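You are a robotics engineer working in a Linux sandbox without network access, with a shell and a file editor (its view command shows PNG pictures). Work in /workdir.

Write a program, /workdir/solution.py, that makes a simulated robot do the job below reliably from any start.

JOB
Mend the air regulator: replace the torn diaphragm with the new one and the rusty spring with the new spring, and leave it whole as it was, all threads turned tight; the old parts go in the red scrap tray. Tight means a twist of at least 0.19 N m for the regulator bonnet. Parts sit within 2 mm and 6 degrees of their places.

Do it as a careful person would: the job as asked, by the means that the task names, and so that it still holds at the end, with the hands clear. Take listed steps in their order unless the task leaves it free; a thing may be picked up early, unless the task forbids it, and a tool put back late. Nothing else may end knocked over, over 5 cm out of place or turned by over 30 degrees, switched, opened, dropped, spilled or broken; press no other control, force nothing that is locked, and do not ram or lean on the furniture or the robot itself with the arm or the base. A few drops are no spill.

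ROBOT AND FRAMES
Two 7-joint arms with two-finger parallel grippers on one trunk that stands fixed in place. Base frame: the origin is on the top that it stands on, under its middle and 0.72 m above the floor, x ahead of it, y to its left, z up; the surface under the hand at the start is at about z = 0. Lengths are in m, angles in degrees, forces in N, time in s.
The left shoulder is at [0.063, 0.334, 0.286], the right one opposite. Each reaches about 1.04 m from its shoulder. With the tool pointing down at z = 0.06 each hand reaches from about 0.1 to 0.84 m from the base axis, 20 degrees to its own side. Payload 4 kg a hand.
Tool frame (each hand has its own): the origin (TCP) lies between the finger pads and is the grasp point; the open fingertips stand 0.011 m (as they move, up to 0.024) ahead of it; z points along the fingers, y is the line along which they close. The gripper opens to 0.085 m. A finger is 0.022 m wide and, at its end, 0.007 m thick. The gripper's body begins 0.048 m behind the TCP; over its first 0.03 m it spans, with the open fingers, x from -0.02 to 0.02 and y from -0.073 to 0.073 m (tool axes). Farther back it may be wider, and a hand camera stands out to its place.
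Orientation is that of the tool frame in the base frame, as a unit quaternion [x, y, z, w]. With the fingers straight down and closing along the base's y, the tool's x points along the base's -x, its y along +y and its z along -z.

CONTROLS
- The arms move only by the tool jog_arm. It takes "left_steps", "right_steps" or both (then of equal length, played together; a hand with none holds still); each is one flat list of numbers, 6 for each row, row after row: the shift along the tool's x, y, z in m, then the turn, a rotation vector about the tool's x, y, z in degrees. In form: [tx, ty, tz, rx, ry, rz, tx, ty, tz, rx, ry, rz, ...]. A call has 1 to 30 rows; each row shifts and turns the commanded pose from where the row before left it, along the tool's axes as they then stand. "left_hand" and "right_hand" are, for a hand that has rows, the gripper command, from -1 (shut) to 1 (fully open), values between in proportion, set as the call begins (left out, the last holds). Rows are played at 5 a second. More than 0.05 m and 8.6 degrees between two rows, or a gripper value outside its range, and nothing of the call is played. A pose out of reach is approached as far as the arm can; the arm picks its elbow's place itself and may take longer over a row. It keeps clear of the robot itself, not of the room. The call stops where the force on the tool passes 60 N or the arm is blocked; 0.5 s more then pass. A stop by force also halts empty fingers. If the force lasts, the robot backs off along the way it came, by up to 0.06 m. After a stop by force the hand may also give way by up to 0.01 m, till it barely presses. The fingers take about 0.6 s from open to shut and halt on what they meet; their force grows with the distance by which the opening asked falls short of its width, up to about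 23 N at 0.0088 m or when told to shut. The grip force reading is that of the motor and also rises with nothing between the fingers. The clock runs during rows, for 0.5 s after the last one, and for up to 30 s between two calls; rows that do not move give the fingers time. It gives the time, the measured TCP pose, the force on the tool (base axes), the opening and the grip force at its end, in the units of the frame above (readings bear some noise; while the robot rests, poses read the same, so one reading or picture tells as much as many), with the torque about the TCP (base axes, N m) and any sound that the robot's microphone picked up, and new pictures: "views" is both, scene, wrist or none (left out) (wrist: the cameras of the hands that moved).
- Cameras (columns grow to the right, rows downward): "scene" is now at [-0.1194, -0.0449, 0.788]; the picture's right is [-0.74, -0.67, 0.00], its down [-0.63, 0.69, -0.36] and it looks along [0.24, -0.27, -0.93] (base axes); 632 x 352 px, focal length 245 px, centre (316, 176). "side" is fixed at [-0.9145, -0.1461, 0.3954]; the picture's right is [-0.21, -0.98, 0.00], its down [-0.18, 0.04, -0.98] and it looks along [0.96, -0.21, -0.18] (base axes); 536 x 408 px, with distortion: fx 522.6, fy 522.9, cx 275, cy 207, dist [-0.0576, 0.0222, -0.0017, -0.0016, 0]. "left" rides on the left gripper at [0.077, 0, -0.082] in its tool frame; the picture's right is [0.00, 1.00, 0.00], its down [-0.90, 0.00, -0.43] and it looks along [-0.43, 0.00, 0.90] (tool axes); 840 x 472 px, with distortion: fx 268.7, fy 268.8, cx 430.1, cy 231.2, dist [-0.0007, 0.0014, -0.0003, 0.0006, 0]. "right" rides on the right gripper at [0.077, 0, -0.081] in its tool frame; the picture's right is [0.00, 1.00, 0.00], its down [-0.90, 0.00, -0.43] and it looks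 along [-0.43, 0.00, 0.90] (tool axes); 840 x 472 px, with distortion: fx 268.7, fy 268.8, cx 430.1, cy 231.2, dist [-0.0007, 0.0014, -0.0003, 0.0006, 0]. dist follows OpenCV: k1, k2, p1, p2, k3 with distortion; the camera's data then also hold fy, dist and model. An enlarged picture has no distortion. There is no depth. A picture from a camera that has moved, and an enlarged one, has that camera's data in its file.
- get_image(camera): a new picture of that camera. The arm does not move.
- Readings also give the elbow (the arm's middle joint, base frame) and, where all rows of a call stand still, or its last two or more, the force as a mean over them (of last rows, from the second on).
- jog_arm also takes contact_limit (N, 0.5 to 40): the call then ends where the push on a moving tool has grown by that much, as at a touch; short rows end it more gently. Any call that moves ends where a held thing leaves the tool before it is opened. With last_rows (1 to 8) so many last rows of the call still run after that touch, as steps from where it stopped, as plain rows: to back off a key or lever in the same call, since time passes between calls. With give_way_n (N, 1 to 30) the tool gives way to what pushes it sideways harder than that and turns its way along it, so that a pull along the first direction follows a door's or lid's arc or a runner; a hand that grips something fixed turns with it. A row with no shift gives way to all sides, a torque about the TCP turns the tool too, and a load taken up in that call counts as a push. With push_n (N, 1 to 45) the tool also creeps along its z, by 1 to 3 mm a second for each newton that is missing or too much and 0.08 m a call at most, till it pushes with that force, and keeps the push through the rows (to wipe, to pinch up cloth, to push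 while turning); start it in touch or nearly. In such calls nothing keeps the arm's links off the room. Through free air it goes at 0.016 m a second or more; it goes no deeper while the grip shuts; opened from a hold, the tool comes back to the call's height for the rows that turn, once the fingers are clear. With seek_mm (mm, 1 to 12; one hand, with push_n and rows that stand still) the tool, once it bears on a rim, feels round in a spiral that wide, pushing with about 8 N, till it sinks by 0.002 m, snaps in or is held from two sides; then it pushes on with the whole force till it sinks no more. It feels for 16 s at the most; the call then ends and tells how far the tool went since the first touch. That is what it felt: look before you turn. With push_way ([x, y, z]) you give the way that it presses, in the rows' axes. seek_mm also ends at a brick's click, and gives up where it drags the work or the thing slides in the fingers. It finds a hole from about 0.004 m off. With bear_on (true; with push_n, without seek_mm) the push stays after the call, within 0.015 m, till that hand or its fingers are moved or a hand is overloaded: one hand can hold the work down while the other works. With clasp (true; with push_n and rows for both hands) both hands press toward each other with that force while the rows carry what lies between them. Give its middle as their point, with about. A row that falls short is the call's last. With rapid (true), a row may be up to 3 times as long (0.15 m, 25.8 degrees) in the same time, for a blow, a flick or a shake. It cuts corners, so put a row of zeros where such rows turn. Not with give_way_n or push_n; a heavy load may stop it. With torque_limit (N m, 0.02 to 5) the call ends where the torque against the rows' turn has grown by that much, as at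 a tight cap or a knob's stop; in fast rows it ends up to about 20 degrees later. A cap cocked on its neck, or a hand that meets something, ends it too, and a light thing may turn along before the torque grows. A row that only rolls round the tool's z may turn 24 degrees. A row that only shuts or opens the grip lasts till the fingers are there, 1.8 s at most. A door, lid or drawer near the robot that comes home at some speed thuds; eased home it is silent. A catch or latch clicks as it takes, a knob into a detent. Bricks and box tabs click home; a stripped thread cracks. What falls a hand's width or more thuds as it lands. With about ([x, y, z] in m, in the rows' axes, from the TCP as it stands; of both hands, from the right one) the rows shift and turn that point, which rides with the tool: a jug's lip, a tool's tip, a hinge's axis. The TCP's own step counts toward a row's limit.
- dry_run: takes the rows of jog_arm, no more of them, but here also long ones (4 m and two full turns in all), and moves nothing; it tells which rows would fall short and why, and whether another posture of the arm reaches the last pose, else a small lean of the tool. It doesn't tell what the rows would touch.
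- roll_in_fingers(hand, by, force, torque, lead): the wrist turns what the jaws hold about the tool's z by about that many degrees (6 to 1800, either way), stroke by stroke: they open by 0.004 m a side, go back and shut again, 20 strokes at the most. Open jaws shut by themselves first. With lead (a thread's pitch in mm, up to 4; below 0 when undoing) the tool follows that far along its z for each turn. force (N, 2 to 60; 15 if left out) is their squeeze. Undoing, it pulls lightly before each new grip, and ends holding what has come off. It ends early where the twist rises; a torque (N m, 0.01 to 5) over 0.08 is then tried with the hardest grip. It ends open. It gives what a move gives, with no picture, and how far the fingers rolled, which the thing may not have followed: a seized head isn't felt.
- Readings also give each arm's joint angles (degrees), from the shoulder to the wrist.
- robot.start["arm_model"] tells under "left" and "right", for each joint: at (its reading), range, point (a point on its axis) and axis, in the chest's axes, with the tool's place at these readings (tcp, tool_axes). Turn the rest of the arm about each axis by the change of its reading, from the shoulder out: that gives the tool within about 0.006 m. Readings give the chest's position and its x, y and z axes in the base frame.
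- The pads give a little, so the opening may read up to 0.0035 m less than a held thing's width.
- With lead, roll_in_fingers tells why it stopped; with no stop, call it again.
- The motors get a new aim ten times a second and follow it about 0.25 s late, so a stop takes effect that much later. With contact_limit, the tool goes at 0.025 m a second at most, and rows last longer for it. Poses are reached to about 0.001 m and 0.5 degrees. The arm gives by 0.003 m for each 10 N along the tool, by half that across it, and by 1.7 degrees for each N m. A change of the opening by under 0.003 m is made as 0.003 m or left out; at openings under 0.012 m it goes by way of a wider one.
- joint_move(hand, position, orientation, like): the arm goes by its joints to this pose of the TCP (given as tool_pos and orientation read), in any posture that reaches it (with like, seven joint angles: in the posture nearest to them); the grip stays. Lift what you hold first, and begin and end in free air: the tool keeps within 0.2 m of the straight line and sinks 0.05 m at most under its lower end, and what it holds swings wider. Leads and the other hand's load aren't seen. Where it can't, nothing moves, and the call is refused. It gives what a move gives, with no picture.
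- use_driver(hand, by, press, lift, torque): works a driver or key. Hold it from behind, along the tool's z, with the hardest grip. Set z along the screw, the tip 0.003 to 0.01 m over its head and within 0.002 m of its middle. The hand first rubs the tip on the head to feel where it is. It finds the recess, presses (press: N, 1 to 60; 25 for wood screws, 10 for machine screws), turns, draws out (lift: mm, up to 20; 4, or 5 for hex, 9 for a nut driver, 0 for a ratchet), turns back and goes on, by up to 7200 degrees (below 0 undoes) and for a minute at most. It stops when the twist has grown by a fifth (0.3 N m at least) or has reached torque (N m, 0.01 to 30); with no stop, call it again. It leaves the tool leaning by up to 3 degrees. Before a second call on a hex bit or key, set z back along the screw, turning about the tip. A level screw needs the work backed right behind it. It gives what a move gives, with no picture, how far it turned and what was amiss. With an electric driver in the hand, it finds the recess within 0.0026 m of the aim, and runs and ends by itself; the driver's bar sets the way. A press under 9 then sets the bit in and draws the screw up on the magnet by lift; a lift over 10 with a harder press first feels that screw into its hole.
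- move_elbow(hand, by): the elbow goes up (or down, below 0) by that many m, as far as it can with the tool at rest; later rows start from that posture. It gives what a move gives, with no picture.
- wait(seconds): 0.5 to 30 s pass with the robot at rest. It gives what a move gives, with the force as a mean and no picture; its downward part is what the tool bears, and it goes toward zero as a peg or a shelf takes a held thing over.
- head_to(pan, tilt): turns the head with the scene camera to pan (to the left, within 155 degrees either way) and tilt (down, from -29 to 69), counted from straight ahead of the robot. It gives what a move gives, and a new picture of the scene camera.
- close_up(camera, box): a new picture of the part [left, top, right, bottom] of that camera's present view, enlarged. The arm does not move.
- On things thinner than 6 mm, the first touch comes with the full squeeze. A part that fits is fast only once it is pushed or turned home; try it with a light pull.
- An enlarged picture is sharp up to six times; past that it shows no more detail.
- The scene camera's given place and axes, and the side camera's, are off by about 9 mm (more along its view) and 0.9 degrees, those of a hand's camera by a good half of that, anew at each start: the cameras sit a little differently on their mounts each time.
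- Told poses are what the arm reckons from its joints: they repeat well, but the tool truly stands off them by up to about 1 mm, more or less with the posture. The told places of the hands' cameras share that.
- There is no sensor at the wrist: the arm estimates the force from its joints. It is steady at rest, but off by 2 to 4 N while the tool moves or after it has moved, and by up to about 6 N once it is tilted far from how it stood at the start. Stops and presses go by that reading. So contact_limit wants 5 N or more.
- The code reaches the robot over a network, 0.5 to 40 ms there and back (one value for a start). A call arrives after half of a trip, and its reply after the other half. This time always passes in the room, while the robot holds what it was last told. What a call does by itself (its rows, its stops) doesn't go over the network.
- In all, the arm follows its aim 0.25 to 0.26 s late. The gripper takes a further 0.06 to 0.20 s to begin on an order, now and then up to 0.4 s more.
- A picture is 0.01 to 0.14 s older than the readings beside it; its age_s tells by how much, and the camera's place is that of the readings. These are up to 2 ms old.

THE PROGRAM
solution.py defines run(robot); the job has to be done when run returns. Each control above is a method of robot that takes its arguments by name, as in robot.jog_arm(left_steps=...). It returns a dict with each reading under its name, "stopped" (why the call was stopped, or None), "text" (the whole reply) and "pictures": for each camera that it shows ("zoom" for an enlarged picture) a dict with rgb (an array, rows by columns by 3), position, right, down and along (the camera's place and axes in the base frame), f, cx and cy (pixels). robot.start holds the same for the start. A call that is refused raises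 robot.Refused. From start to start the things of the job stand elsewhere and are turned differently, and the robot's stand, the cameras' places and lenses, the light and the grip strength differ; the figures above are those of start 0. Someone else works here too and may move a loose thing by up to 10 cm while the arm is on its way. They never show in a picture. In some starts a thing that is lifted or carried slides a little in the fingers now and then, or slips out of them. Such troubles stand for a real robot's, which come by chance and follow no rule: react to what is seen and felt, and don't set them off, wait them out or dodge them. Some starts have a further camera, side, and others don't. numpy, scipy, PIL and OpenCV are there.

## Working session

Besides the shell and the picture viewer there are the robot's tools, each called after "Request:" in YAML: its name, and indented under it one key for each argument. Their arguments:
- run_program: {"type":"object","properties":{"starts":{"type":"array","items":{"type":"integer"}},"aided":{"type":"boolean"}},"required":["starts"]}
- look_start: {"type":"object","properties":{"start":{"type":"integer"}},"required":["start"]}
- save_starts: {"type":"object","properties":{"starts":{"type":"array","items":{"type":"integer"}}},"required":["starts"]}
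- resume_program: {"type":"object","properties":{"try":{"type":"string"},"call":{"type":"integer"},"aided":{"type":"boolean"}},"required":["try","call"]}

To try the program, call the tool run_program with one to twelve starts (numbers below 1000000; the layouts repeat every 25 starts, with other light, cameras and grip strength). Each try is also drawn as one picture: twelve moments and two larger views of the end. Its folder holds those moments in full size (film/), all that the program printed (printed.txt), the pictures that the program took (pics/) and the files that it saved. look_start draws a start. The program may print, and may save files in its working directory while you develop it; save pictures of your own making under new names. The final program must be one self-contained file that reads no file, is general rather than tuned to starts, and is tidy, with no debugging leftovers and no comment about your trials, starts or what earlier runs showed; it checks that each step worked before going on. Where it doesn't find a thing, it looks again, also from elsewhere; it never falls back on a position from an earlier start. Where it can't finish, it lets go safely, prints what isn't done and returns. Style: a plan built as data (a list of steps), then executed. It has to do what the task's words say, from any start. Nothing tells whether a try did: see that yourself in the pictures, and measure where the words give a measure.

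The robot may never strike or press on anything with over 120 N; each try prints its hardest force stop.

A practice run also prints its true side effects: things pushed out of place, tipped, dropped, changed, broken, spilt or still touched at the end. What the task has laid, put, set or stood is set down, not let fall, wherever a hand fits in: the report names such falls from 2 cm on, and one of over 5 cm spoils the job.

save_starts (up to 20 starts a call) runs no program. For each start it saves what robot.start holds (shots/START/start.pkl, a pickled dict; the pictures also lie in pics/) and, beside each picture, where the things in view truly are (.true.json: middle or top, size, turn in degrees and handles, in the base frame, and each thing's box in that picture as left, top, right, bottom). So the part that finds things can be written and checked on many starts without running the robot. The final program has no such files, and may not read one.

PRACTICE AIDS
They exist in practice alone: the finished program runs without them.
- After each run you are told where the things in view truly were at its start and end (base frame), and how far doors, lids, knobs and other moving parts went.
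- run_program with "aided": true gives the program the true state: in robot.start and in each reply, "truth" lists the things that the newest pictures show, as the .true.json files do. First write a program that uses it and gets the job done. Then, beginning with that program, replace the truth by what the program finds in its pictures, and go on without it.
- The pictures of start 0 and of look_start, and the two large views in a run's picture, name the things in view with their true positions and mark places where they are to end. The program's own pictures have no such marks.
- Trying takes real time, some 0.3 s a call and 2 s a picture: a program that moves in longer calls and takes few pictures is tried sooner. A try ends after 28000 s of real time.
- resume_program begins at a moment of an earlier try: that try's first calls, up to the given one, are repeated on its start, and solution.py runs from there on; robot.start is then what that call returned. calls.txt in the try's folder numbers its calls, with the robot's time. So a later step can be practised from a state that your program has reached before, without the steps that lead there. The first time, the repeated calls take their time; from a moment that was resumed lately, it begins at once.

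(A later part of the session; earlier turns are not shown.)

```bash
cd /workdir; sed -n 1,330p src/60_job.py
```

```text
# --------------------------------------------------------------------------- the job

SURE = 0.22
GUARD = 10
HOME_GAP = 0.0025
SHOVE = 0.06


class Mechanic:
    """The steps of the job. Each checks its result, raises Trouble if that is wrong, and can then be begun again."""

    def __init__(self, robot):
        self.robot = robot
        self.arms = [Arm(robot, "left"), Arm(robot, "right")]
        self.room = Room(self.arms)
        self.places = self.room.places
        self.astray, self.false_leads = set(), {}
        self.bare = np.zeros((0, 3))
        self.threaded = THREAD_TURN

    # ---- looking

    def calibrate_cameras(self):
        for arm in self.arms:
            if arm.calibrate() < 0.4:
                raise Trouble(f"the {arm.hand} camera does not show its fingers clearly")

    def map_bench(self):
        """Turns the head until it has seen the regulator and the leaflet, round which the arms have to steer."""
        for pan in (0, -40, 40, -90, 90):
            data = self.robot.head_to(pan=pan, tilt=69)["pictures"]["scene"]
            self.survey(Picture(data, told_pose(data)))
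            if REGULATOR in self.places and LEAFLET in self.places:
                break
        if REGULATOR not in self.places:
            raise Trouble("the regulator is not to be seen")
        self.room.bound(self.bare)

    def survey(self, picture):
        unseen = picture.covered_by(self.room.robot_balls(), 0.003)
        self.bare = np.vstack([self.bare, picture.ground[bare_bench(picture, unseen)]])
        if len(self.bare):
            unseen |= ~picture.area_of(self.bare)
            for fixture, find in ((TRAY, find_tray), (REGULATOR, find_board), (LEAFLET, find_leaflet)):
                pose = self.places.get(fixture) or find(picture, unseen)
                if pose:
                    self.places[fixture] = pose
                    unseen |= self.area_of(picture, fixture, 0.01) | (fixture is REGULATOR and self.fittings_in(picture, 0.02))

    def area_of(self, picture, thing, slack):
        if isinstance(thing, Part):
            return picture.area_of(self.places[thing].outer(thing.shape.bounds(slack)))
        rim = thing.outline(slack)
        return picture.area_of(self.places[thing].outer(np.vstack([rim, at_height(rim, 0)])))

    def fittings_in(self, picture, slack):
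        boxes = [vec(0, y) + np.vstack([rectangle(*size[:2], z, slack) for z in (0.012, size[2])]) for y, size in REGULATOR_BOXES]
        return np.any([picture.area_of(self.places[REGULATOR].outer(box)) for box in boxes], axis=0)

    def unknown_in(self, picture, part):
        """The pixels on the bench, the board and the tray's floor that show something besides the things already placed."""
        covered = picture.covered_by(self.room.robot_balls(), 0.01) | self.fittings_in(picture, 0.001)
        for thing in self.places.keys() - FLOORS.keys() - {part}:
            covered |= self.area_of(picture, thing, thing.margin)
        mask = ((picture.foreign > 0.5) | (picture.blueness > 0.32)) & (depth_inside(self.room.bench, picture.ground) > -0.02)
        for fixture in FLOORS.keys() & self.places.keys():
            mask &= ~self.area_of(picture, fixture, fixture.margin)
            if part in self.astray:
                mask |= picture.odd_in(picture.area_of(self.places[fixture].outer(rectangle(*FLOORS[fixture], -0.004))) & ~covered)
        return mask & ~covered

    def search(self, thing, points, weights, recognise):
        """Looks from ever new places at the points where a thing may be, until it is recognised."""
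        for _ in range(6):
            arm, posture, quality = self.room.lookout(points, weights, {thing})
            self.room.travel(arm, posture)
            if recognise(arm, arm.glance()):
                return
            weights = weights * (1 - 0.9 * quality)
        raise Trouble(f"the {thing.name} is not to be seen")

    def bench_spots(self, near, reach):
        spots = near + grid(*[np.arange(-reach, reach, 0.02)] * 2, [0])
        return spots[(norm(spots - near) < reach) & (depth_inside(self.room.bench, spots) > 0)]

    def locate_regulator(self):
        """Measures the board and the bonnet, and corrects what the head camera saw by the difference."""
        rough = self.places[REGULATOR]

        def recognise(arm, picture):
            board = find_board(picture, picture.covered_by(self.room.robot_balls(), 0) | (norm(picture.ground - rough.pos) > 0.16))
            bonnet = board and self.measure(arm, BONNET, Guess(board.raised(BONNET.shape.seat), spread_of([0.003, 0.006, 0.0005])))
            if not bonnet:
                return False
            shift = board.pos - rough.pos
            self.places.update({thing: Pose(pose.pos + shift, pose.rot) for thing, pose in self.places.items()})
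            self.places[REGULATOR] = board.spun(180 * (board.inner(bonnet.pos)[1] > 0))
            self.bare = self.bare + shift
            self.room.bound(self.bare)
            for part in (NECK, TORN_DIAPHRAGM, RUSTY_SPRING, BUTTON, BONNET):
                self.places[part] = Pose(at_height(bonnet.pos, part.shape.seat))
            return True

        points = rough.outer(np.vstack([REGULATOR.outline(0.02), rectangle(0.06, 0.06, 0.1)]))
        self.search(REGULATOR, points, np.ones(len(points)), recognise)

    def locate_tray(self):
        def recognise(arm, picture):
            unseen = picture.covered_by(self.room.robot_balls(), 0)
            tray = find_tray(picture, unseen)
            if tray:
                self.places[TRAY] = tray
            return tray and sample((~unseen).astype(np.float32), picture.project(tray.outer(TRAY.outline(0)))).mean() > 0.8

        if TRAY in self.places:
            points = self.places[TRAY].outer(TRAY.outline(0.02))
        else:
            points = self.bench_spots(self.places[REGULATOR].pos, 0.5)
        self.search(TRAY, points, np.ones(len(points)), recognise)

    def ground(self, point):
        """The point set down on the bench, the board or the tray's floor."""
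        return at_height(point, sum(size[2] for fixture, size in FLOORS.items() if fixture in self.places
                                    and box_distance(at_height(self.places[fixture].inner(point), 0), *size) < 0))

    def guesses_at(self, view, pixel, part, rests, doubt):
        """The ways in which a part may lie behind a pixel."""
        for rest in rests:
            lying = part.shape.lying(rest)
            height = lying.outer(UP * part.shape.middle)[2]
            level = self.ground(view.lift(pixel, height))[2]
            spot = Pose(at_height(view.lift(pixel, level + height), level))
            for bearing in range(0, 360, 30) if rest % 180 else [0]:
                yield Guess(spot.spun(bearing).then(lying), spread_of([0.004, 0.004, 0.0003], spin=10 * bool(rest % 180)), doubt)

    def locate(self, part):
        """Finds a loose part near its last place. Astray, it may have fallen over.

        A faint likeness, or one where a close look or a grip has just found nothing, counts only after some other views.
        """
        last, false_lead = self.places.get(part), self.false_leads.pop(part, None)
        rests, doubts = (part.shape.rests, [0.1, 0.08, 0.06]) if part in self.astray else ([0], [])
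        near = at_height((last or self.places[REGULATOR]).pos, 0)

        def recognise(arm, picture):
            pixels = blobs(picture, self.unknown_in(picture, part))
            gaps, doubt = norm(picture.lift(pixels) - near), doubts.pop(0) if doubts else 0.04
            groups = [list(self.guesses_at(picture, pixels[i], part, rests, doubt)) for i in np.argsort(gaps)[:6] if gaps[i] < 0.45]
            if last and NECK in self.stack(last):
                groups.insert(0, [Guess(self.seat(part).raised(0.002), spread_of([0.002, 0.002, 0.003], (5, 5)), 0.05)])
            for guesses in groups:
                pose = self.measure(arm, part, *guesses)
                if pose and not (doubts and false_lead and norm(pose.pos - false_lead.pos) < 0.015):
                    self.places[part] = pose
                    self.astray.discard(part)
                    return True
            return False

        points = self.bench_spots(near, 0.35) + 0.025 * UP
        points = points[self.room.distance(points, {part}) > 0.005]
        self.search(part, points, np.exp(-(norm(points - near) / (0.1 if last else 0.2)) ** 2), recognise)

    def measure(self, arm, part, *guesses):
        """The pose of a part near one of the guesses, as the hand's camera sees it, or None."""
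        picture = arm.close_up(np.vstack([pose.outer(part.shape.bounds(0.003 + 2 * spread[:2].max())) for pose, spread, _ in guesses]))
        eye, others = picture.camera.pos, self.places | ({arm.held: arm.load()} if arm.held else {})
        others = {other: pose for other, pose in others.items() if isinstance(other, Part) and other not in self.astray | {part}
                  and norm(pose.pos - guesses[0].pose.pos) < 0.1}

        def hidden(points):
            return np.any([arm.hides(eye, points)] + [behind_solid(pose.inner(eye), pose.inner(points), other.shape.encloses)
                                                      for other, pose in others.items()], axis=0)

        pose, support = max((measure(picture, part.shape, guess, hidden) for guess in guesses), key=lambda fit: fit[1])
        return pose if support > SURE else None

    def confirm(self, arm, part, pose):
        """Measures a part where it should rest; if it is not there, it has gone astray."""
        spread = spread_of([0.002, 0.002, 0.0005], spin=4 * bool(part.shape.rest_of(pose) % 180))
        found = self.measure(arm, part, Guess(pose, spread))
        self.places[part] = found or pose
        if not found:
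            self.distrust(part, pose)
        return found

    def distrust(self, part, pose):
        self.astray.add(part)
        self.false_leads[part] = pose

    def review(self, arm, part):
        """Raises Trouble if a fallen part is seen from close by to lie otherwise than it seemed from afar."""
        view, seemed = arm.view(arm.pose), self.places[part]
        others = self.guesses_at(view, view.project(seemed.outer(UP * part.shape.middle)), part, part.shape.rests, 0.05)
        pose = self.measure(arm, part, Guess(seemed, spread_of([0.002, 0.002, 0.0005], spin=4)), *others)
        if pose and pose.rot[:, 2] @ seemed.rot[:, 2] < 0.7:
            self.places[part] = pose
            raise Trouble(f"the {part.name} lies otherwise than it seemed")

    def measure_load(self, arm):
        """Learns how the part now sits in the fingers, through which it may have slid; tells whether it was seen."""
        slide = (arm.held.shape.height - arm.held.shape.tip) / 3
        guess = arm.load().raised(-slide)
        pose = self.measure(arm, arm.held, Guess(guess, spread_of([0, 0.0004, slide], (0.5, 2))),
                            Guess(guess, spread_of([0.003, 0.0005, slide], (0.5, 8)), 0.05))
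        if pose:
            arm.grasp = arm.grasp._replace(pose=pose.inverse().then(arm.pose))
        return bool(pose)

    # ---- places

    def holder(self, part):
        return next((arm for arm in self.arms if arm.held is part), None)

    def whereabouts(self, part):
        """The pose of a part; one that has gone astray is looked for first."""
        if part in self.astray:
            self.locate(part)
        return self.holder(part).load() if self.holder(part) else self.places[part]

    def stack(self, place):
        """The parts that stand on top of each other at a place."""
        return {thing for thing, pose in self.places.items() if isinstance(thing, Part) and norm((pose.pos - place.pos)[:2]) < 0.008}

    def seat(self, part):
        unthreaded = np.clip(THREAD_TURN - self.threaded, 0, THREAD_TURN) * (part is BONNET)
        return Pose(at_height(self.places[NECK].pos, part.shape.seat + unthreaded / 360 * THREAD_PITCH))

    def level_site(self, part, points, costs):
        """A site at points of a level. A part that has fallen over may go down there at a tilt, the less the better."""
        fallen = part.shape.rest_of(self.whereabouts(part))
        tilts = [rest for rest in part.shape.rests if rest <= fallen] + [part.shape.teeter] * bool(fallen)
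        best = np.argsort(costs)[:480 if fallen else 240:5 * len(tilts)] if len(points) > 50 else np.argsort(costs)
        if not len(best):
            raise Trouble(f"there is no room for the {part.name}")
        sites = [Site(part, [Pose(point).then(part.shape.lying(tilt)) for point in points[best]], {part},
                      costs[best, None] - costs.min() + tilt / 40) for tilt in tilts]
        return Site(part, [spot for site in sites for spot in site.spots], {part},
                    np.vstack([site.costs + self.awkwardness(site) for site in sites]), slack=0.012 * bool(fallen))

    def awkwardness(self, site):
        """For each spot and yaw, how hard it would be to take the part up from there so as to right it."""
        rest = site.part.shape.rest_of(site.spots[0])
        marks = np.ones(len(site.spots) * len(site.yaws))
        if rest:
            grasp = next(site.part.shape.grasps(rest))
            marks = np.max([self.room.stations(arm, grasp, site._replace(costs=0))[0] for arm in self.arms], axis=0)
        return np.maximum(1.2 - 3 * marks, 0).reshape(len(site.spots), -1)

    def free_site(self, part):
        """On the bare bench, a short straight way from the regulator and well away from everything, the edge above all."""
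        middle = at_height(self.places[NECK].pos, 0)
        points = self.bench_spots(middle, 0.4)
        room = self.room.clearance(points + 0.01 * UP, part) - part.shape.radius
        free = (cdist(points, self.bare[::5]).min(1) < 0.015) & (room > 0.015)
        detour = behind_balls(middle + 0.1 * UP, points + 0.1 * UP, self.room.robot_balls() + [0, 0, 0, 0.01])
        costs = 2 * norm(points - middle) + detour + np.maximum(0.07 - room, 0) / 0.06 + self.room.brink(points) / 4
        return self.level_site(part, points[free], costs[free])

    def tray_site(self, part):
        points = self.places[TRAY].outer(grid((-0.02, 0, 0.02), (-0.04, -0.02, 0, 0.02, 0.04), [TRAY_FLOOR]))
        room = self.room.distance(points + 0.005 * UP, {part}) - part.shape.radius
        return self.level_site(part, points[room > 0.008], np.maximum(0.025 - room[room > 0.008], 0) / 0.03)

    # ---- handling

    def choose(self, part, onward=None, sweeps=(0,)):
        """The station at which to take a part, such that the same grasp serves for the site where it goes next."""
        place = part.shape.settled(self.whereabouts(part))
        rest, best, best_mark = part.shape.rest_of(place), None, 0
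        site = Site(part, [place], self.stack(place) | {part}, sweeps=sweeps)
        if rest % 180:
            nudges = grid((0, -15, 15), (0, -10, 10, -20, 20))
            site = site._replace(spots=[part.shape.nudged(place, *nudge) for nudge in nudges], costs=abs(nudges) @ [[0.05], [0.025]], yaws=(0,))
        for aside in (0, 0.006, -0.006):
            options = [self.room.station(arm, grasp, site) for arm in self.arms for grasp in part.shape.grasps(rest, aside)]
            for station in sorted(options, key=lambda station: -station.mark * station.grasp.liking):
                if station.mark * station.grasp.liking > best_mark:
                    mark = min(station.mark, self.room.station(station.arm, station.grasp, onward).mark if onward else 1)
                    if mark * station.grasp.liking > best_mark:
                        best, best_mark = station, mark * station.grasp.liking
            if best_mark > 0.02:
                break
        if not best:
            if not self.in_regulator(part):
                self.dislodge(part)
            self.astray.add(part)
            raise Trouble(f"no hand can get at the {part.name}")
        return best

    def dislodge(self, part):
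        """Shoves a part that lies against something out into the open with the shut fingers, if there is a way."""
        place, ways = self.places[part], circle(SHOVE, 0, len(ALL_ROUND))
        outline = place.outer(circle(*np.transpose(part.shape.profile), 12).reshape(-1, 3))
        middle = self.ground((outline.min(0) + outline.max(0)) / 2)
        room = self.room.clearance(outline + np.linspace(0 * ways, ways, 7)[:, :, None], part).min(2)
        costs = np.where(room.min(0) > room[0] - 0.003, np.maximum(0.05 - room[-1], 0) / 0.01, np.inf)
        back = norm((outline - middle)[:, :2]).max() + 0.025
        site = Site(part, [Pose(middle)], set(), costs, shove=SHOVE + 0.015)
        station = max((self.room.station(arm, grasp, site) for arm in self.arms for grasp in shoves(back)),
                      key=lambda station: station.mark * station.grasp.liking)
        if station.mark > 0:
            arm, start, way = station.arm, station.spot.then(station.grasp.pose), station.spot.rot[:, 0]
            arm.open_to(0)
            self.approach(station)
            if not arm.glide(start, step=0.005, contact_limit=GUARD):
                arm.glide(Pose(start.pos + way * site.shove, start.rot), step=0.003, contact_limit=GUARD)
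                self.places[part] = Pose(place.pos + way * SHOVE, place.rot)
            arm.glide(Pose(arm.aim.pos - way * 0.01, start.rot).raised(part.shape.hover))

    def approach(self, station):
        self.room.travel(station.arm, station.posture, station.spot.then(station.grasp.pose).raised(station.site.part.shape.hover))
        station.arm.settle()

    def take(self, station):
        """Comes down on a part and shuts the fingers on it."""
        arm, grasp, part = station.arm, station.grasp, station.site.part
        arm.open_to(grasp.width + APPROACH_GAP)
        self.approach(station)
        if part.shape.rest_of(station.spot):
            self.review(arm, part)
        turned = part.shape.settled(self.places[part]).inverse().then(station.spot)
        if not self.confirm(arm, part, self.places[part]):
            raise Trouble(f"the {part.name} is not where it was")
        place = part.shape.settled(self.places[part]).then(turned)
        goal = place.then(grasp.pose)
        arm.glide(goal.raised(part.shape.hover * 0.8))
        if arm.glide(goal, step=0.005, contact_limit=GUARD):
            raise Trouble(f"the fingers met something over the {part.name}")
        arm.open_to(0)
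        if not arm.spans(grasp):
```

```bash
cd /workdir; sed -n 330,623p src/60_job.py; cat src/00_head.py
```

```text
        if not arm.spans(grasp):
            self.distrust(part, place)
            raise Trouble(f"the fingers missed the {part.name}")
        centred = place.pos - arm.pose.inner(place.outer(UP * part.shape.waist))[1] * arm.pose.rot[:, 1]
        arm.grasp = Grasp(Pose(centred, place.rot).inverse().then(arm.pose), arm.width)

    def lift(self, arm, part):
        """Raises a gripped part; tells whether it came free."""
        start, arm.held = arm.aim, part
        if arm.glide(start.raised(0.012), step=0.002, contact_limit=7):
            arm.held = None
            arm.glide(start)
            return False
        del self.places[part]
        arm.glide(start.raised(part.shape.hover), step=0.005)
        arm.settle()
        self.measure_load(arm)
        self.rise(arm)
        return True

    def rise(self, arm):
        """Goes straight up until the fingers and their load are clear of everything."""
        for _ in range(6):
            if self.room.spare(arm, arm.q[None], arm.in_tool())[0, -2 * FINGER_BALLS:].min() < 0.005:
                arm.glide(arm.aim.raised(0.015))

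    def bring(self, site):
        """Carries a part over its site; it is taken first if need be."""
        part = site.part
        if not self.holder(part):
            station = self.choose(part, site)
            self.take(station)
            if not self.lift(station.arm, part):
                raise Trouble(f"the {part.name} sticks")
        arm = self.holder(part)
        for _ in range(3):
            station = self.room.station(arm, arm.grasp, site)
            if station.mark <= 0:
                break
            self.approach(station)
            self.measure_load(arm)
            change = station.grasp.pose.inverse().then(arm.grasp.pose)
            if norm(change.pos) < 0.006 and tilt_of(change) < 6:
                return station
        raise Trouble(f"the hand cannot bring the {part.name} to its place")

    def lower(self, arm, spot, entry):
        """Feels the held part down towards a spot, slowly over the last stretch; tells whether it touched."""
        goal = spot.then(arm.grasp.pose)
        arm.glide(goal.raised(arm.held.shape.hover * 0.9))
        if arm.glide(goal.raised(entry + 0.006), step=0.005, contact_limit=GUARD):
            return True
        goal = Pose(goal.pos + at_height(goal.pos - arm.pose.pos, 0) / 2, goal.rot)
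        arm.glide(goal.raised(entry + 0.003))
        return arm.glide(goal.raised(-0.009), step=0.001, contact_limit=5)

    def height_over(self, arm, spot):
        return (arm.load().pos - spot.pos)[2]

    def release(self, arm, part):
        self.places[part] = arm.load()
        arm.open_to(arm.width + APPROACH_GAP)
        arm.glide(arm.aim.raised(part.shape.hover))
        arm.settle()

    def set_down(self, station):
        """Lets a part go once it is felt to bear on a level. Touching early, it has slid or something is in the way."""
        arm, spot, (part, *_, slack) = station.arm, station.spot, station.site
        touched = self.lower(arm, spot, slack)
        early = self.height_over(arm, spot) > slack + 0.004 and self.measure_load(arm) and self.height_over(arm, spot) > slack + 0.004
        if early or not touched:
            self.bare = self.bare[norm(self.bare - spot.pos) > 0.06]
            raise Trouble(f"there is no level footing under the {part.name}")
        self.release(arm, part)
        if part.shape.rest_of(spot) == round(tilt_of(spot), 1):
            self.confirm(arm, part, spot)
        else:
            self.astray.add(part)

    def put_on_bench(self, part):
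        self.set_down(self.bring(self.free_site(part)))

    def in_regulator(self, part):
        return not self.holder(part) and NECK in self.stack(self.whereabouts(part))

    def lay_aside(self, part):
        if self.holder(part) or self.in_regulator(part):
            self.put_on_bench(part)
        self.whereabouts(part)

    def in_tray(self, part):
        middle = self.places[TRAY].inner(self.places[part].outer(UP * part.shape.middle))
        return box_distance(middle, *TRAY_SIZE) < 0

    def scrap(self, part):
        self.whereabouts(part)
        if self.holder(part) or not self.in_tray(part):
            station = self.bring(self.tray_site(part))
            picture = station.arm.glance()
            ring = picture.project(self.ground(station.spot.pos) + circle(part.shape.radius + 0.004, 0, 24))
            if (sample(picture.redness, ring) > 0.6).mean() < 0.4:
                self.locate_tray()
                station = self.bring(self.tray_site(part))
            self.set_down(station)

    def seat_seen(self, arm, part):
        """The seat of a part, going by where the hand's camera sees the regulator's neck."""
        neck = self.measure(arm, NECK, Guess(self.seat(NECK), spread_of([0.0015, 0.0015, 0.0007]))) or self.seat(NECK)
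        self.places[NECK] = Pose(at_height(neck.pos, NECK.shape.seat))
        return self.seat(part).raised(neck.pos[2] - NECK.shape.seat)

    def set_on(self, part, base):
        """Brings a part down on its base in the regulator, feeling for its place if it catches on a rim."""
        site = Site(part, [self.seat(part)], self.stack(self.places[NECK]) | {part})
        for _ in range(3):
            station = self.bring(site)
            arm, under = station.arm, self.seat_seen(station.arm, base)
            under = base is not NECK and self.measure(arm, base, Guess(under, spread_of([0.0006, 0.0006, 0.0002]))) or under
            spot = Pose(under.pos + self.seat(part).pos - self.seat(base).pos, station.spot.rot)
            self.lower(arm, spot, part.shape.entry)
            if HOME_GAP < self.height_over(arm, spot) < part.shape.entry + 0.003:
                arm.feel_home()
            if self.height_over(arm, spot) < HOME_GAP:
                return arm
            arm.glide(arm.aim.raised(part.shape.hover - self.height_over(arm, spot)))
            self.measure_load(arm)
            self.rise(arm)
        raise Trouble(f"the {part.name} does not go home")

    def check_seat(self, arm, part):
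        """Raises Trouble unless the part is seen to sit in its place in the regulator."""
        pose = self.measure(arm, part, Guess(self.places[part], spread_of([0.001, 0.001, 0.0012], (1.5, 1.5))))
        if not pose:
            self.astray.add(part)
            raise Trouble(f"the {part.name} is not seen in its place")
        off = pose.pos - (self.seat(part) if part is BONNET else self.seat_seen(arm, part)).pos
        if abs(off).max() > 0.0025 or tilt_of(pose) > 5:
            self.places[part] = pose
            raise Trouble(f"the {part.name} sits askew")
        self.places[part] = Pose(pose.pos)

    def fit(self, part, base):
        for _ in range(6):
            if part.shape.rest_of(self.whereabouts(part)) == 0:
                arm = self.set_on(part, base)
                self.release(arm, part)
                return self.check_seat(arm, part)
            self.put_on_bench(part)
        raise Trouble(f"the {part.name} cannot be stood up")

    # ---- the thread

    def angle(self, station):
        return wrap(heading(station.arm.aim) - heading(station.spot.then(station.grasp.pose)))

    def turn_to(self, station, angle, lead=0.0, **limits):
        """Turns the hand about the bonnet to an angle within the station's sweep, rising by the lead for a full turn."""
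        arm, degrees = station.arm, angle - self.angle(station)
        if abs(degrees) > 1:
            arm.twist(arm.aim.then(arm.grasp.pose.inverse()).pos, degrees, degrees / 360 * lead, **limits)

    def open_at(self, station, angle):
        station.arm.open_to(station.grasp.width + APPROACH_GAP)
        self.turn_to(station, angle)

    def grip_at(self, station, angle):
        self.open_at(station, angle)
        station.arm.open_to(0)
        if not station.arm.spans(station.grasp):
            raise Trouble("the fingers missed the bonnet")

    def stroke(self, station, sense, **limits):
        """Turns the bonnet along its thread from a new grip, outward for a sense of 1, inward for -1; tells how far."""
        start, end = sorted((0, station.sweep))[::sense]
        self.grip_at(station, start)
        self.turn_to(station, end, THREAD_PITCH, **limits)
        turned = abs(self.angle(station) - start)
        self.threaded = min(self.threaded - sense * turned, THREAD_TURN)
        self.places[BONNET] = self.seat(BONNET)
        return turned

    def unscrew(self):
        if not self.in_regulator(BONNET):
            return
        station = self.choose(BONNET, sweeps=SWEEPS)
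        self.take(station)
        for _ in range(2 * THREAD_TURN // int(abs(station.sweep))):
            if self.threaded < -STROKE:
                self.grip_at(station, 0)
                if self.lift(station.arm, BONNET):
                    return
            self.stroke(station, 1)
        raise Trouble("the bonnet does not come off")

    def tighten(self):
        """The torque reading is rough, so the thread's end has to stop several strokes running before it is believed."""
        if not self.in_regulator(BONNET):
            self.fit(BONNET, NECK)
        station = self.choose(BONNET, sweeps=SWEEPS)
        self.take(station)
        self.threaded, stops = max(self.threaded, 0), 0
        for _ in range(2 * THREAD_TURN // int(abs(station.sweep))):
            turned = self.stroke(station, -1, torque_limit=0.3)
            stops = stops + 1 if turned < STROKE / 3 and self.threaded > THREAD_TURN - STROKE else 0
            if stops == 3:
                self.turn_to(station, self.angle(station) - 8, step=2)
                self.open_at(station, 0)
                station.arm.glide(station.arm.aim.raised(BONNET.shape.hover))
                station.arm.settle()
                return self.check_seat(station.arm, BONNET)
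        self.get_clear()
        self.unscrew()
        raise Trouble("the bonnet does not come tight")

    # ---- getting clear

    def make_room(self):
        self.room.choose_homes()

    def withdraw(self):
        for arm in sorted(self.arms, key=lambda arm: (arm.q == arm.home).all()):
            self.room.park(arm)

    def take_stock(self, arm):
        """A part that the fingers still have, or have caught again, counts as held; any other has gone astray below."""
        part, arm.held = arm.held, None
        arm.settle()
        if arm.width > 0.002:
            arm.held, arm.grasp = part, arm.grasp._replace(width=arm.width)
            self.places.pop(part, None)
            self.measure_load(arm)
        else:
            below = self.ground(arm.load().pos)
            self.places[part] = self.seat(part) if norm((below - self.places[NECK].pos)[:2]) < 0.03 else Pose(below)
            self.astray.add(part)

    def get_clear(self):
        """After a trouble: leaves both hands empty and clear of things."""
        for arm in self.arms:
            if arm.held:
                self.take_stock(arm)
            if arm.shut and not arm.held:
                arm.open_to(arm.grasp.width + APPROACH_GAP if arm.grasp else FULL_OPENING)
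            if self.room.walls:
                self.rise(arm)
            if arm.held:
                self.put_on_bench(arm.held)


PLAN = [
    ("calibrate the hand cameras", Mechanic.calibrate_cameras),
    ("map the bench", Mechanic.map_bench),
    ("locate the regulator", Mechanic.locate_regulator),
    ("locate the scrap tray", Mechanic.locate_tray),
    ("locate the new diaphragm", Mechanic.locate, NEW_DIAPHRAGM),
    ("locate the new spring", Mechanic.locate, NEW_SPRING),
    ("choose where the idle arm waits", Mechanic.make_room),
    ("unscrew the bonnet", Mechanic.unscrew),
    ("lay the bonnet aside", Mechanic.lay_aside, BONNET),
    ("lay the spring button aside", Mechanic.lay_aside, BUTTON),
    ("scrap the rusty spring", Mechanic.scrap, RUSTY_SPRING),
    ("scrap the torn diaphragm", Mechanic.scrap, TORN_DIAPHRAGM),
    ("fit the new diaphragm", Mechanic.fit, NEW_DIAPHRAGM, NECK),
    ("fit the new spring", Mechanic.fit, NEW_SPRING, NEW_DIAPHRAGM),
    ("put the spring button back", Mechanic.fit, BUTTON, NEW_SPRING),
    ("put the bonnet back", Mechanic.fit, BONNET, NECK),
    ("screw the bonnet tight", Mechanic.tighten),
    ("take the hands away", Mechanic.withdraw),
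]
ATTEMPTS = 8


def attempt(mechanic, words, step, *arguments):
    """Tries a step several times; tells whether it worked."""
    for count in range(ATTEMPTS):
        try:
            if count:
                mechanic.get_clear()
            step(mechanic, *arguments)
            print(f"Done: {words}.")
            return True
        except (Trouble, mechanic.robot.Refused) as trouble:
            print(f"Trouble while trying to {words}: {trouble}.")
    return False


def run(robot):
    mechanic = Mechanic(robot)
    for index, step in enumerate(PLAN):
        if not attempt(mechanic, *step):
            attempt(mechanic, "let go safely", Mechanic.get_clear)
            attempt(mechanic, *PLAN[-1])
            print("Not done: " + "; ".join(words for words, *_ in PLAN[index:]) + ".")
            return
"""Mend the air regulator: swap its torn diaphragm and rusty spring for the new ones.

The head camera maps the bench. Each hand camera is calibrated on its own fingers and then measures
parts and seats by their outlines. Every move is first rehearsed on a ball model of the robot.
Lengths are in metres, angles in degrees unless they are rotation vectors.
"""
from dataclasses import dataclass
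from functools import cached_property
from typing import Callable, NamedTuple

import cv2
import numpy as np
from scipy.sparse.csgraph import dijkstra
from scipy.spatial import ConvexHull
from scipy.spatial.distance import cdist
from scipy.spatial.transform import Rotation

FULL_OPENING = 0.085
TRAY_SIZE = (0.13, 0.17, 0.03)
TRAY_FLOOR = 0.004
LEAFLET_SIZE = (0.42, 0.153, 0.263)
BOARD_SIZE = (0.17, 0.11, 0.012)
# The block, its fittings and the gauge: how far each lies along the board's y, and its size.
REGULATOR_BOXES = ((-0.006, (0.056, 0.056, 0.056)), (-0.006, (0.142, 0.024, 0.047)), (0.03, (0.042, 0.05, 0.054)))
THREAD_PITCH = 0.0015
THREAD_TURN = 1080
STROKE = 96
SWEEPS = (STROKE, -STROKE, 60, -60)
APPROACH_GAP = 0.01
SWING_SPEED = 19.0
BARRED = 1000.0
ALL_ROUND = range(0, 360, 10)


class Trouble(Exception):
    """A step went wrong; it may be tried again after a fresh look."""
```

```bash
cd /workdir; cat dev/fake.py; cat dev/x_probe.py; cat dev/logger.py; cat dev/t_twist.py; cat dev/sum.sh; cat build.sh; cat /tmp/ed.py; ls runs | tail -50
```

```text
# kinematic stand-in for checking the program's logic and routes without the simulator
exec(open('/workdir/dev/t_plan.py').read().split("if __name__")[0])
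class Sim:
    Refused=KeyError
    def __init__(s,n):
        s.start=pickle.load(open(f'shots/{n}/start.pkl','rb')); s.r=dict(s.start,stopped=None); s.t=0; s.swings=0
    def jog_arm(s,**k):
        h='left' if 'left_steps' in k else 'right'; arm=[a for a in s.m.arms if a.hand==h][0]; rows=np.reshape(k[h+'_steps'],(-1,6))
        assert norm(rows[:,:3]).max()<=.05 and norm(rows[:,3:]).max()<=8.6 and len(rows)<=30
        p=arm.pose; q=arm.q[None]
        if 'torque_limit' in k and s.bump():
            p=p.changed(np.r_[rows[0,:3],np.radians(rows[0,3:])]); s.set(h,p,arm.chain.step(q,Pose(p.pos[None],p.rot[None]))[0][0]); return dict(s.r,stopped='torque')
        for w in rows:
            p=p.changed(np.r_[w[:3],np.radians(w[3:])])
            for _ in range(3): q,e=arm.chain.step(q,Pose(p.pos[None],p.rot[None]))
        s.t+=.5+.2*len(rows); s.set(h,p,q[0])
        if h+'_hand' in k: s.r[h+'_width']=(k[h+'_hand']+1)/2*.085 or s.w
        return dict(s.r,stopped='touch' if k.get('contact_limit')==5 and s.touch(h,arm) else None)
    def touch(s,h,arm):
        p=Pose(np.array(s.r[h+'_tool_pos']),Rotation.from_quat(s.r[h+'_orientation']).as_matrix()).raised(.009); q=s.r[h+'_joint angles'][None]
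        for _ in range(3): q,e=arm.chain.step(q,Pose(p.pos[None],p.rot[None]))
        s.set(h,p,q[0]); return True
    def bump(s): return s.m.threaded>1040
    def set(s,h,p,q): s.r.update({h+'_tool_pos':p.pos,h+'_orientation':Rotation.from_matrix(p.rot).as_quat(),h+'_joint angles':q})
    def joint_move(s,hand,position,orientation,like):
        s.t+=abs(np.array(like)-s.r[hand+'_joint angles']).max()/19+.7; s.swings+=1
        s.set(hand,Pose(np.array(position),Rotation.from_quat(orientation).as_matrix()),np.array(like)); return s.r
    def wait(s,seconds): return s.r
def play(n):
    sim=Sim(n); m=sim.m=Mechanic(sim); room=room_of(n%25); m.places.update(room.places); pic=room.pic
    m.bare=pic.ground[bare_bench(pic,pic.covered_by(room.robot_balls(),0.003))]; m.room.bound(m.bare)
    for p in (NECK,TORN_DIAPHRAGM,RUSTY_SPRING,BUTTON,BONNET): m.places[p]=room.axis.raised(p.shape.seat)
    def meas(arm,part,guess,*a,**k):
        if part is not NECK: sim.w=part.shape.width
        return arm.load() if arm.held is part else guess.pose
    m.measure=meas; m.scrap=None; Mechanic.scrap2=lambda m,p: m.set_down(m.bring(m.tray_site(p))); m.check_seat=lambda *a: None; ch=m.choose; marks=[]
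    def choose(part,*a,**k):
        s=ch(part,*a,**k); marks.append(f"{'S' if abs(s.sweep)==60 else ''}{s.arm.hand[0]}{np.degrees(np.arctan2(-s.grasp.pose.rot[2,0],-s.grasp.pose.rot[2,2])):.0f}:{s.mark:.2f}"); return s
    m.choose=choose; t0=time.time(); rt=m.room.route; fails=[]
    def route(*a):
        r=rt(*a); fails.append(not r); return r
    m.room.route=route
    for words,step,*a in PLAN[6:]:
        try: (Mechanic.scrap2 if words.startswith('scrap') else step)(m,*a)
        except Trouble as e: print('   TROUBLE',words,e); break
    print(n,*(marks if len(sys.argv)<8 else [min(marks,key=lambda s:s[-4:],default='')]),f"noroute {sum(fails)} sim {sim.t:.0f}s swings {sim.swings} cpu {time.time()-t0:.0f}")
if __name__=='__main__':
    for n in map(int,sys.argv[1:]) if len(sys.argv)>1 else range(25): play(n)


def run(robot):
    np.set_printoptions(precision=4, suppress=True, linewidth=220)
    st = robot.start
    hand = min(("left", "right"), key=lambda h: abs(st[h + "_width"] - 0.0343))
    arm = Arm.__new__(Arm); arm.robot, arm.hand, arm.held = robot, hand, None; arm.note(st); arm.aim = arm.pose
    def state(what):
        r = robot.get_image(camera=hand); b = [t for t in r["truth"] if t["name"] == "regulator bonnet"][0]
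        w = robot.wait(seconds=0.5); arm.note(w)
        print(f"{what:10s} aim {heading(arm.aim):.1f} hand {heading(arm.pose):.2f} tilt {np.degrees(np.arctan2(-arm.pose.rot[2,0],-arm.pose.rot[2,2])):.1f} bonnet {b['yaw']} {b.get('foot_top_z')} w {arm.width} g {w[hand+'_gripper_force']} F {w[hand+'_wrist_force']} T {w[hand+'_wrist_torque']} q {arm.q}")
        return np.array(b.get("centre") or b["top"])
    axis = at_height(state("start"), 0.057)
    arm.open_to(0.0443); state("open")
    arm.twist(axis, 30); state("back")
    arm.open_to(0); state("grip")
    for i in range(9):
        arm.twist(axis, -3, step=1.5); state("tighten")
    arm.open_to(0.0443); state("open")
    arm.open_to(0); state("grip")
    for i in range(12):
        arm.twist(axis, 3, step=1.5); state("loosen")
    arm.open_to(0.0443); state("open")
    print(" " * 2100)


# ======================= development logging (never part of the final program)
import pickle, time, os
np.set_printoptions(precision=4, suppress=True, linewidth=220)
_run, _measure, _mm = run, measure, Mechanic.measure
LOG = dict(truth={}, t=0, n=0, calls=0)
def _tr(name):
    t = LOG['truth'].get(name)
    return t and f"{t.get('centre') or t.get('top')} z{t.get('foot_top_z')} yaw{t.get('yaw')} tilt{t.get('tilt')} @{t['t']:.0f}"
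class Proxy:
    def __init__(s, r): s.r = r; s.start = r.start; s.Refused = r.Refused; s.see(r.start)
    def see(s, r):
        LOG['t'] = r.get('time_s', LOG['t'])
        for t in r.get('truth', []):
            old = LOG['truth'].get(t['name']); LOG['truth'][t['name']] = dict(t, t=LOG['t'])
            if old and t['name'] in ('scrap',) and norm(np.array(old['top']) - t['top']) > .003: print('  MOVED tray', old['top'], t['top'], LOG['t'])
    def __getattr__(s, name):
        def call(**kw):
            try: r = getattr(s.r, name)(**kw)
            except s.Refused as e: print('  REFUSED', name, e, kw.get('like')); raise
            if name == 'joint_move' and abs(np.array(kw['like']) - r[kw['hand'] + '_joint angles']).max() > 10: print('  WILD', kw['like'])
            s.see(r); LOG['calls'] += 1
            if name in ('close_up', 'get_image'): LOG['raw'] = list(r['pictures'].values())[0]; return r
            if name == 'wait': return r
            h = kw.get('hand') or ('left' if 'left_steps' in kw else 'right')
            extra = [l for l in r['text'].split('\n') if not l.startswith(('left_', 'right_', 'chest', 'head', 'time_s', 'truth')) and 'joints allow' not in l and l.strip()]
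            opts = {k: round(v, 3) for k, v in kw.items() if isinstance(v, (int, float))}
            st = np.reshape(kw.get(h + '_steps', [0] * 6), (-1, 6))
            R = Rotation.from_quat(r[h + '_orientation']).as_matrix()
            print(f"  #{LOG['calls']} {r['time_s']:.1f} {name[:5]} {h[0]} n{len(st)} {opts} p={np.array(r[h+'_tool_pos'])} yaw={np.degrees(np.arctan2(R[0,1],-R[1,1])):.1f} tilt={np.degrees(np.arctan2(-R[2,0],-R[2,2])):.1f} F={r[h+'_wrist_force']} T={r[h+'_wrist_torque']} w={r[h+'_width']} g={r[h+'_gripper_force']}"
                  + (f" q={r[h+'_joint angles']}" if name == 'joint_move' else '') + (f" STOP {r['stopped'][:100]}" if r['stopped'] else ''), *[l[:200] for l in extra if not r['stopped'] or r['stopped'][:30] not in l])
            return r
        return call
def measure(picture, shape, guess, hidden):
    out = _measure(picture, shape, guess, hidden); LOG['m'].append((*out, guess)); return out
def _logged(self, arm, part, *guesses):
    t0 = time.process_time(); LOG['m'] = []; out = _mm(self, arm, part, *guesses); pose, sup, (guess, spread, _) = max(LOG['m'], key=lambda m: m[1])
    name = 'regulator bonnet' if part is NECK else part.name; t = LOG['truth'].get(name); err = ''
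    if part is NECK and 'axis' in LOG: err = (pose.pos - LOG['axis']) * 1000
    elif t:
        c = np.array(t.get('centre') or t['top']); H = dict(diap=.018, spri=.034, butt=.016, bonn=.074)[name.split()[-1][:4]]
        if part is BONNET and 'axis' not in LOG: LOG['axis'] = at_height(c, .056)
        err = (pose.outer(UP * H / 2) - (at_height(c, np.mean(t['foot_top_z'])) if 'centre' not in t else c)) * 1000
    by = {}
    for p, s, g in LOG['m']: k = round(tilt_of(g.pose)) if len(guesses) > 2 else len(by); by[k] = round(float(max(by.get(k, 0), s)), 2)
    print(f"  M{LOG['n']} {part.name}{' HELD' if arm.held is part else ''} sup={sup:.2f} {'ok' if out else 'NO'} {by if len(by) > 1 else ''} pos={pose.pos} tilt={tilt_of(pose):.1f} moved={((pose.pos-(arm.load() if arm.held is part else guess).pos)*1000).round(1)} err={np.round(err,1) if len(err) else ''} truth={_tr(name) if part is not NECK else ''} cpu={time.process_time()-t0:.1f}")
    raw = dict(LOG['raw']); raw['rgb'] = cv2.imencode('.png', raw['rgb'])[1]
    with open('measures.pkl', 'ab') as f:
        pickle.dump(dict(n=LOG['n'], t=LOG['t'], raw=raw, camera=tuple(arm.camera), places={k.name: tuple(v) for k, v in self.places.items() if v and k not in self.astray}, pose=tuple(arm.pose), width=arm.width, hand=arm.hand, held=arm.held and arm.held.name, grasp=arm.grasp and tuple(arm.grasp.pose),
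                         part=part.name, guess=tuple(guess), spread=spread, guesses=[(tuple(g.pose), g.spread, g.doubt) for g in guesses], found=tuple(pose), support=sup, truth=dict(LOG['truth']), axis=LOG.get('axis')), f)
    LOG['n'] += 1
    return out
Mechanic.measure = _logged
_gl = Arm.glance
def _glance(self):
    pic = _gl(self); raw = dict(LOG['raw']); raw['rgb'] = cv2.imencode('.png', raw['rgb'])[1]; m = LOG['mech']
    with open('glances.pkl', 'ab') as f:
        pickle.dump(dict(n=LOG['n'], raw=raw, camera=tuple(self.camera), pose=tuple(self.pose), places={k.name: tuple(v) for k, v in m.places.items()}, astray=[p.name for p in m.astray], balls=m.room.robot_balls(), bench=m.room.bench and m.room.bench.points[m.room.bench.vertices], truth=dict(LOG['truth'])), f)
    print(f"  GLANCE {self.hand} from {pic.camera.pos}")
    return pic
Arm.glance = _glance
_init = Mechanic.__init__
def _minit(self, robot): _init(self, robot); LOG['mech'] = self
Mechanic.__init__ = _minit
_ch = Mechanic.choose
def _choose(self, part, *a, **k):
    t0 = time.process_time(); s = _ch(self, part, *a, **k); R = s.spot.then(s.grasp.pose).rot
    print(f"  CHOOSE {part.name} {s.arm.hand} mark={s.mark:.2f} lean={np.degrees(np.arctan2(-R[2,0],-R[2,2])):.0f} rest={tilt_of(s.spot):.0f} cpu={time.process_time()-t0:.1f}"); return s
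Mechanic.choose = _choose
_bo = Mechanic.get_clear
def _get_clear(self):
    self.robot.get_image(camera='scene'); [self.robot.get_image(camera=a.hand) for a in self.arms]
    for n in LOG['truth']:
        if LOG['truth'][n].get('tilt') is not None and 'leaflet' not in n: print('  AFTER', n, _tr(n))
    _bo(self)
Mechanic.get_clear = _get_clear
_ho = Mechanic.height_over
def _height_over(self, arm, spot):
    h = _ho(self, arm, spot); print(f"  left {h:.4f}"); return h
Mechanic.height_over = _height_over
def run(robot):
    try: _run(Proxy(robot))
    finally:
        for n in LOG['truth']: print('END', n, _tr(n))
        print(' ' * 2100)
import re,glob,numpy as np,sys
free=[];end=[]
for d in sorted(sum((glob.glob(f'runs/{r}_start*') for r in sys.argv[1:]),[])):
    L=open(d+'/printed.txt').read().split('\n'); rows=[]
    for l in L:
        m=re.match(r"\s+#(\d+) ([\d.]+) jog_a (.) n(\d+) (\{.*?\}) .*yaw=([-\d.]+) tilt=([-\d.]+) F=(\[.*?\]) T=(\[.*?\]) w=([\d.]+) g=([\d.]+)(.*)",l)
        if m: rows.append(dict(n=int(m[4]),o=m[5],yaw=float(m[6]),T=eval(m[9])[2],w=float(m[10]),g=float(m[11]),stop='STOP' in m[12],rest=m[12]))
    idx=[i for i,r in enumerate(rows) if 'torque_limit' in r['o']]
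    if not idx: continue
    f=[round(rows[i]['T']-rows[i+1]['T'],2) for i in idx[:-4] if not rows[i]['stop']]; free+=f
    i=idx[-1]; e=rows[i+1]['T']-rows[i+2]['T']; end.append(e)
    print(d[5:],'g',rows[i]['g'],'free max',max(f,default=0),'early stops',sum(rows[i]['stop'] for i in idx[:-4]),'last',[(round((rows[i-1]['yaw']-rows[i]['yaw'])%360),round(rows[i]['T']-rows[i+1]['T'],2)) for i in idx[-4:-1]],f"push {e:.2f} w {rows[i-1]['w']}->{rows[i+1]['w']}")
print('free',len(free),np.percentile(free,[0,5,50,95,99,100])); print('end',np.sort(end).round(2))
#!/bin/bash
# sum.sh RUN: one line per start and its troubles
for d in runs/$1_*; do f=$d/printed.txt; echo "== ${d##*start} done=$(grep -c '^Done' $f) refused=$(grep -c REFUSED $f) weak=$(grep -E '^  M[0-9]+ .* ok ' $f | grep -oE 'sup=0\.2[0-7]' | wc -l)"; grep -E "Trouble|Not done|STOP.*(blocked|passed)|Error" $f | sed 's/while trying to //' | cut -c1-140; done
#!/bin/bash
cd /workdir; python - "$@" <<'PY'
import glob,sys
s='\n\n\n'.join(open(f).read().strip('\n') for f in sorted(glob.glob('src/*.py')))+'\n'
for f in sys.argv[1:]: s+=open(f).read()
open('solution.py','w').write(s); compile(s,'solution.py','exec'); print(len(s.split('\n')),'lines')
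PY
def sub(path, old, new, count=1):
    s=open(path).read(); assert s.count(old)>=1, (path, old[:60]); open(path,'w').write(s.replace(old,new) if count==0 else s.replace(old,new,count))
def between(path, a, b, new):
    s=open(path).read(); i=s.index(a); j=s.index(b,i) if b else len(s); open(path,'w').write(s[:i]+new+s[j:])
H,K,P,S,V,A,J=['/workdir/src/'+n+'.py' for n in ('00_head','10_kin','20_parts','30_sight','40_survey','50_arm','60_job')]
049_start4
049_start7
050_start2012
050_start2013
050_start2014
050_start2015
050_start2016
050_start2017
050_start2018
050_start2019
050_start2020
050_start2021
050_start2022
050_start2023
051_start2024
051_start2025
051_start2026
051_start2027
051_start2028
051_start2029
051_start2030
051_start2031
051_start2032
051_start2033
051_start2034
051_start2035
052_start2036
052_start2037
052_start2038
052_start2039
052_start2040
052_start2041
052_start2042
052_start2043
052_start2044
052_start2045
052_start2046
052_start2047
053_start2048
055_start2047
056_start2039
057_start2040
058_start2041
059_start2042
060_start2043
061_start2044
062_start2045
063_start2046
064_start2048
065_start2041
```

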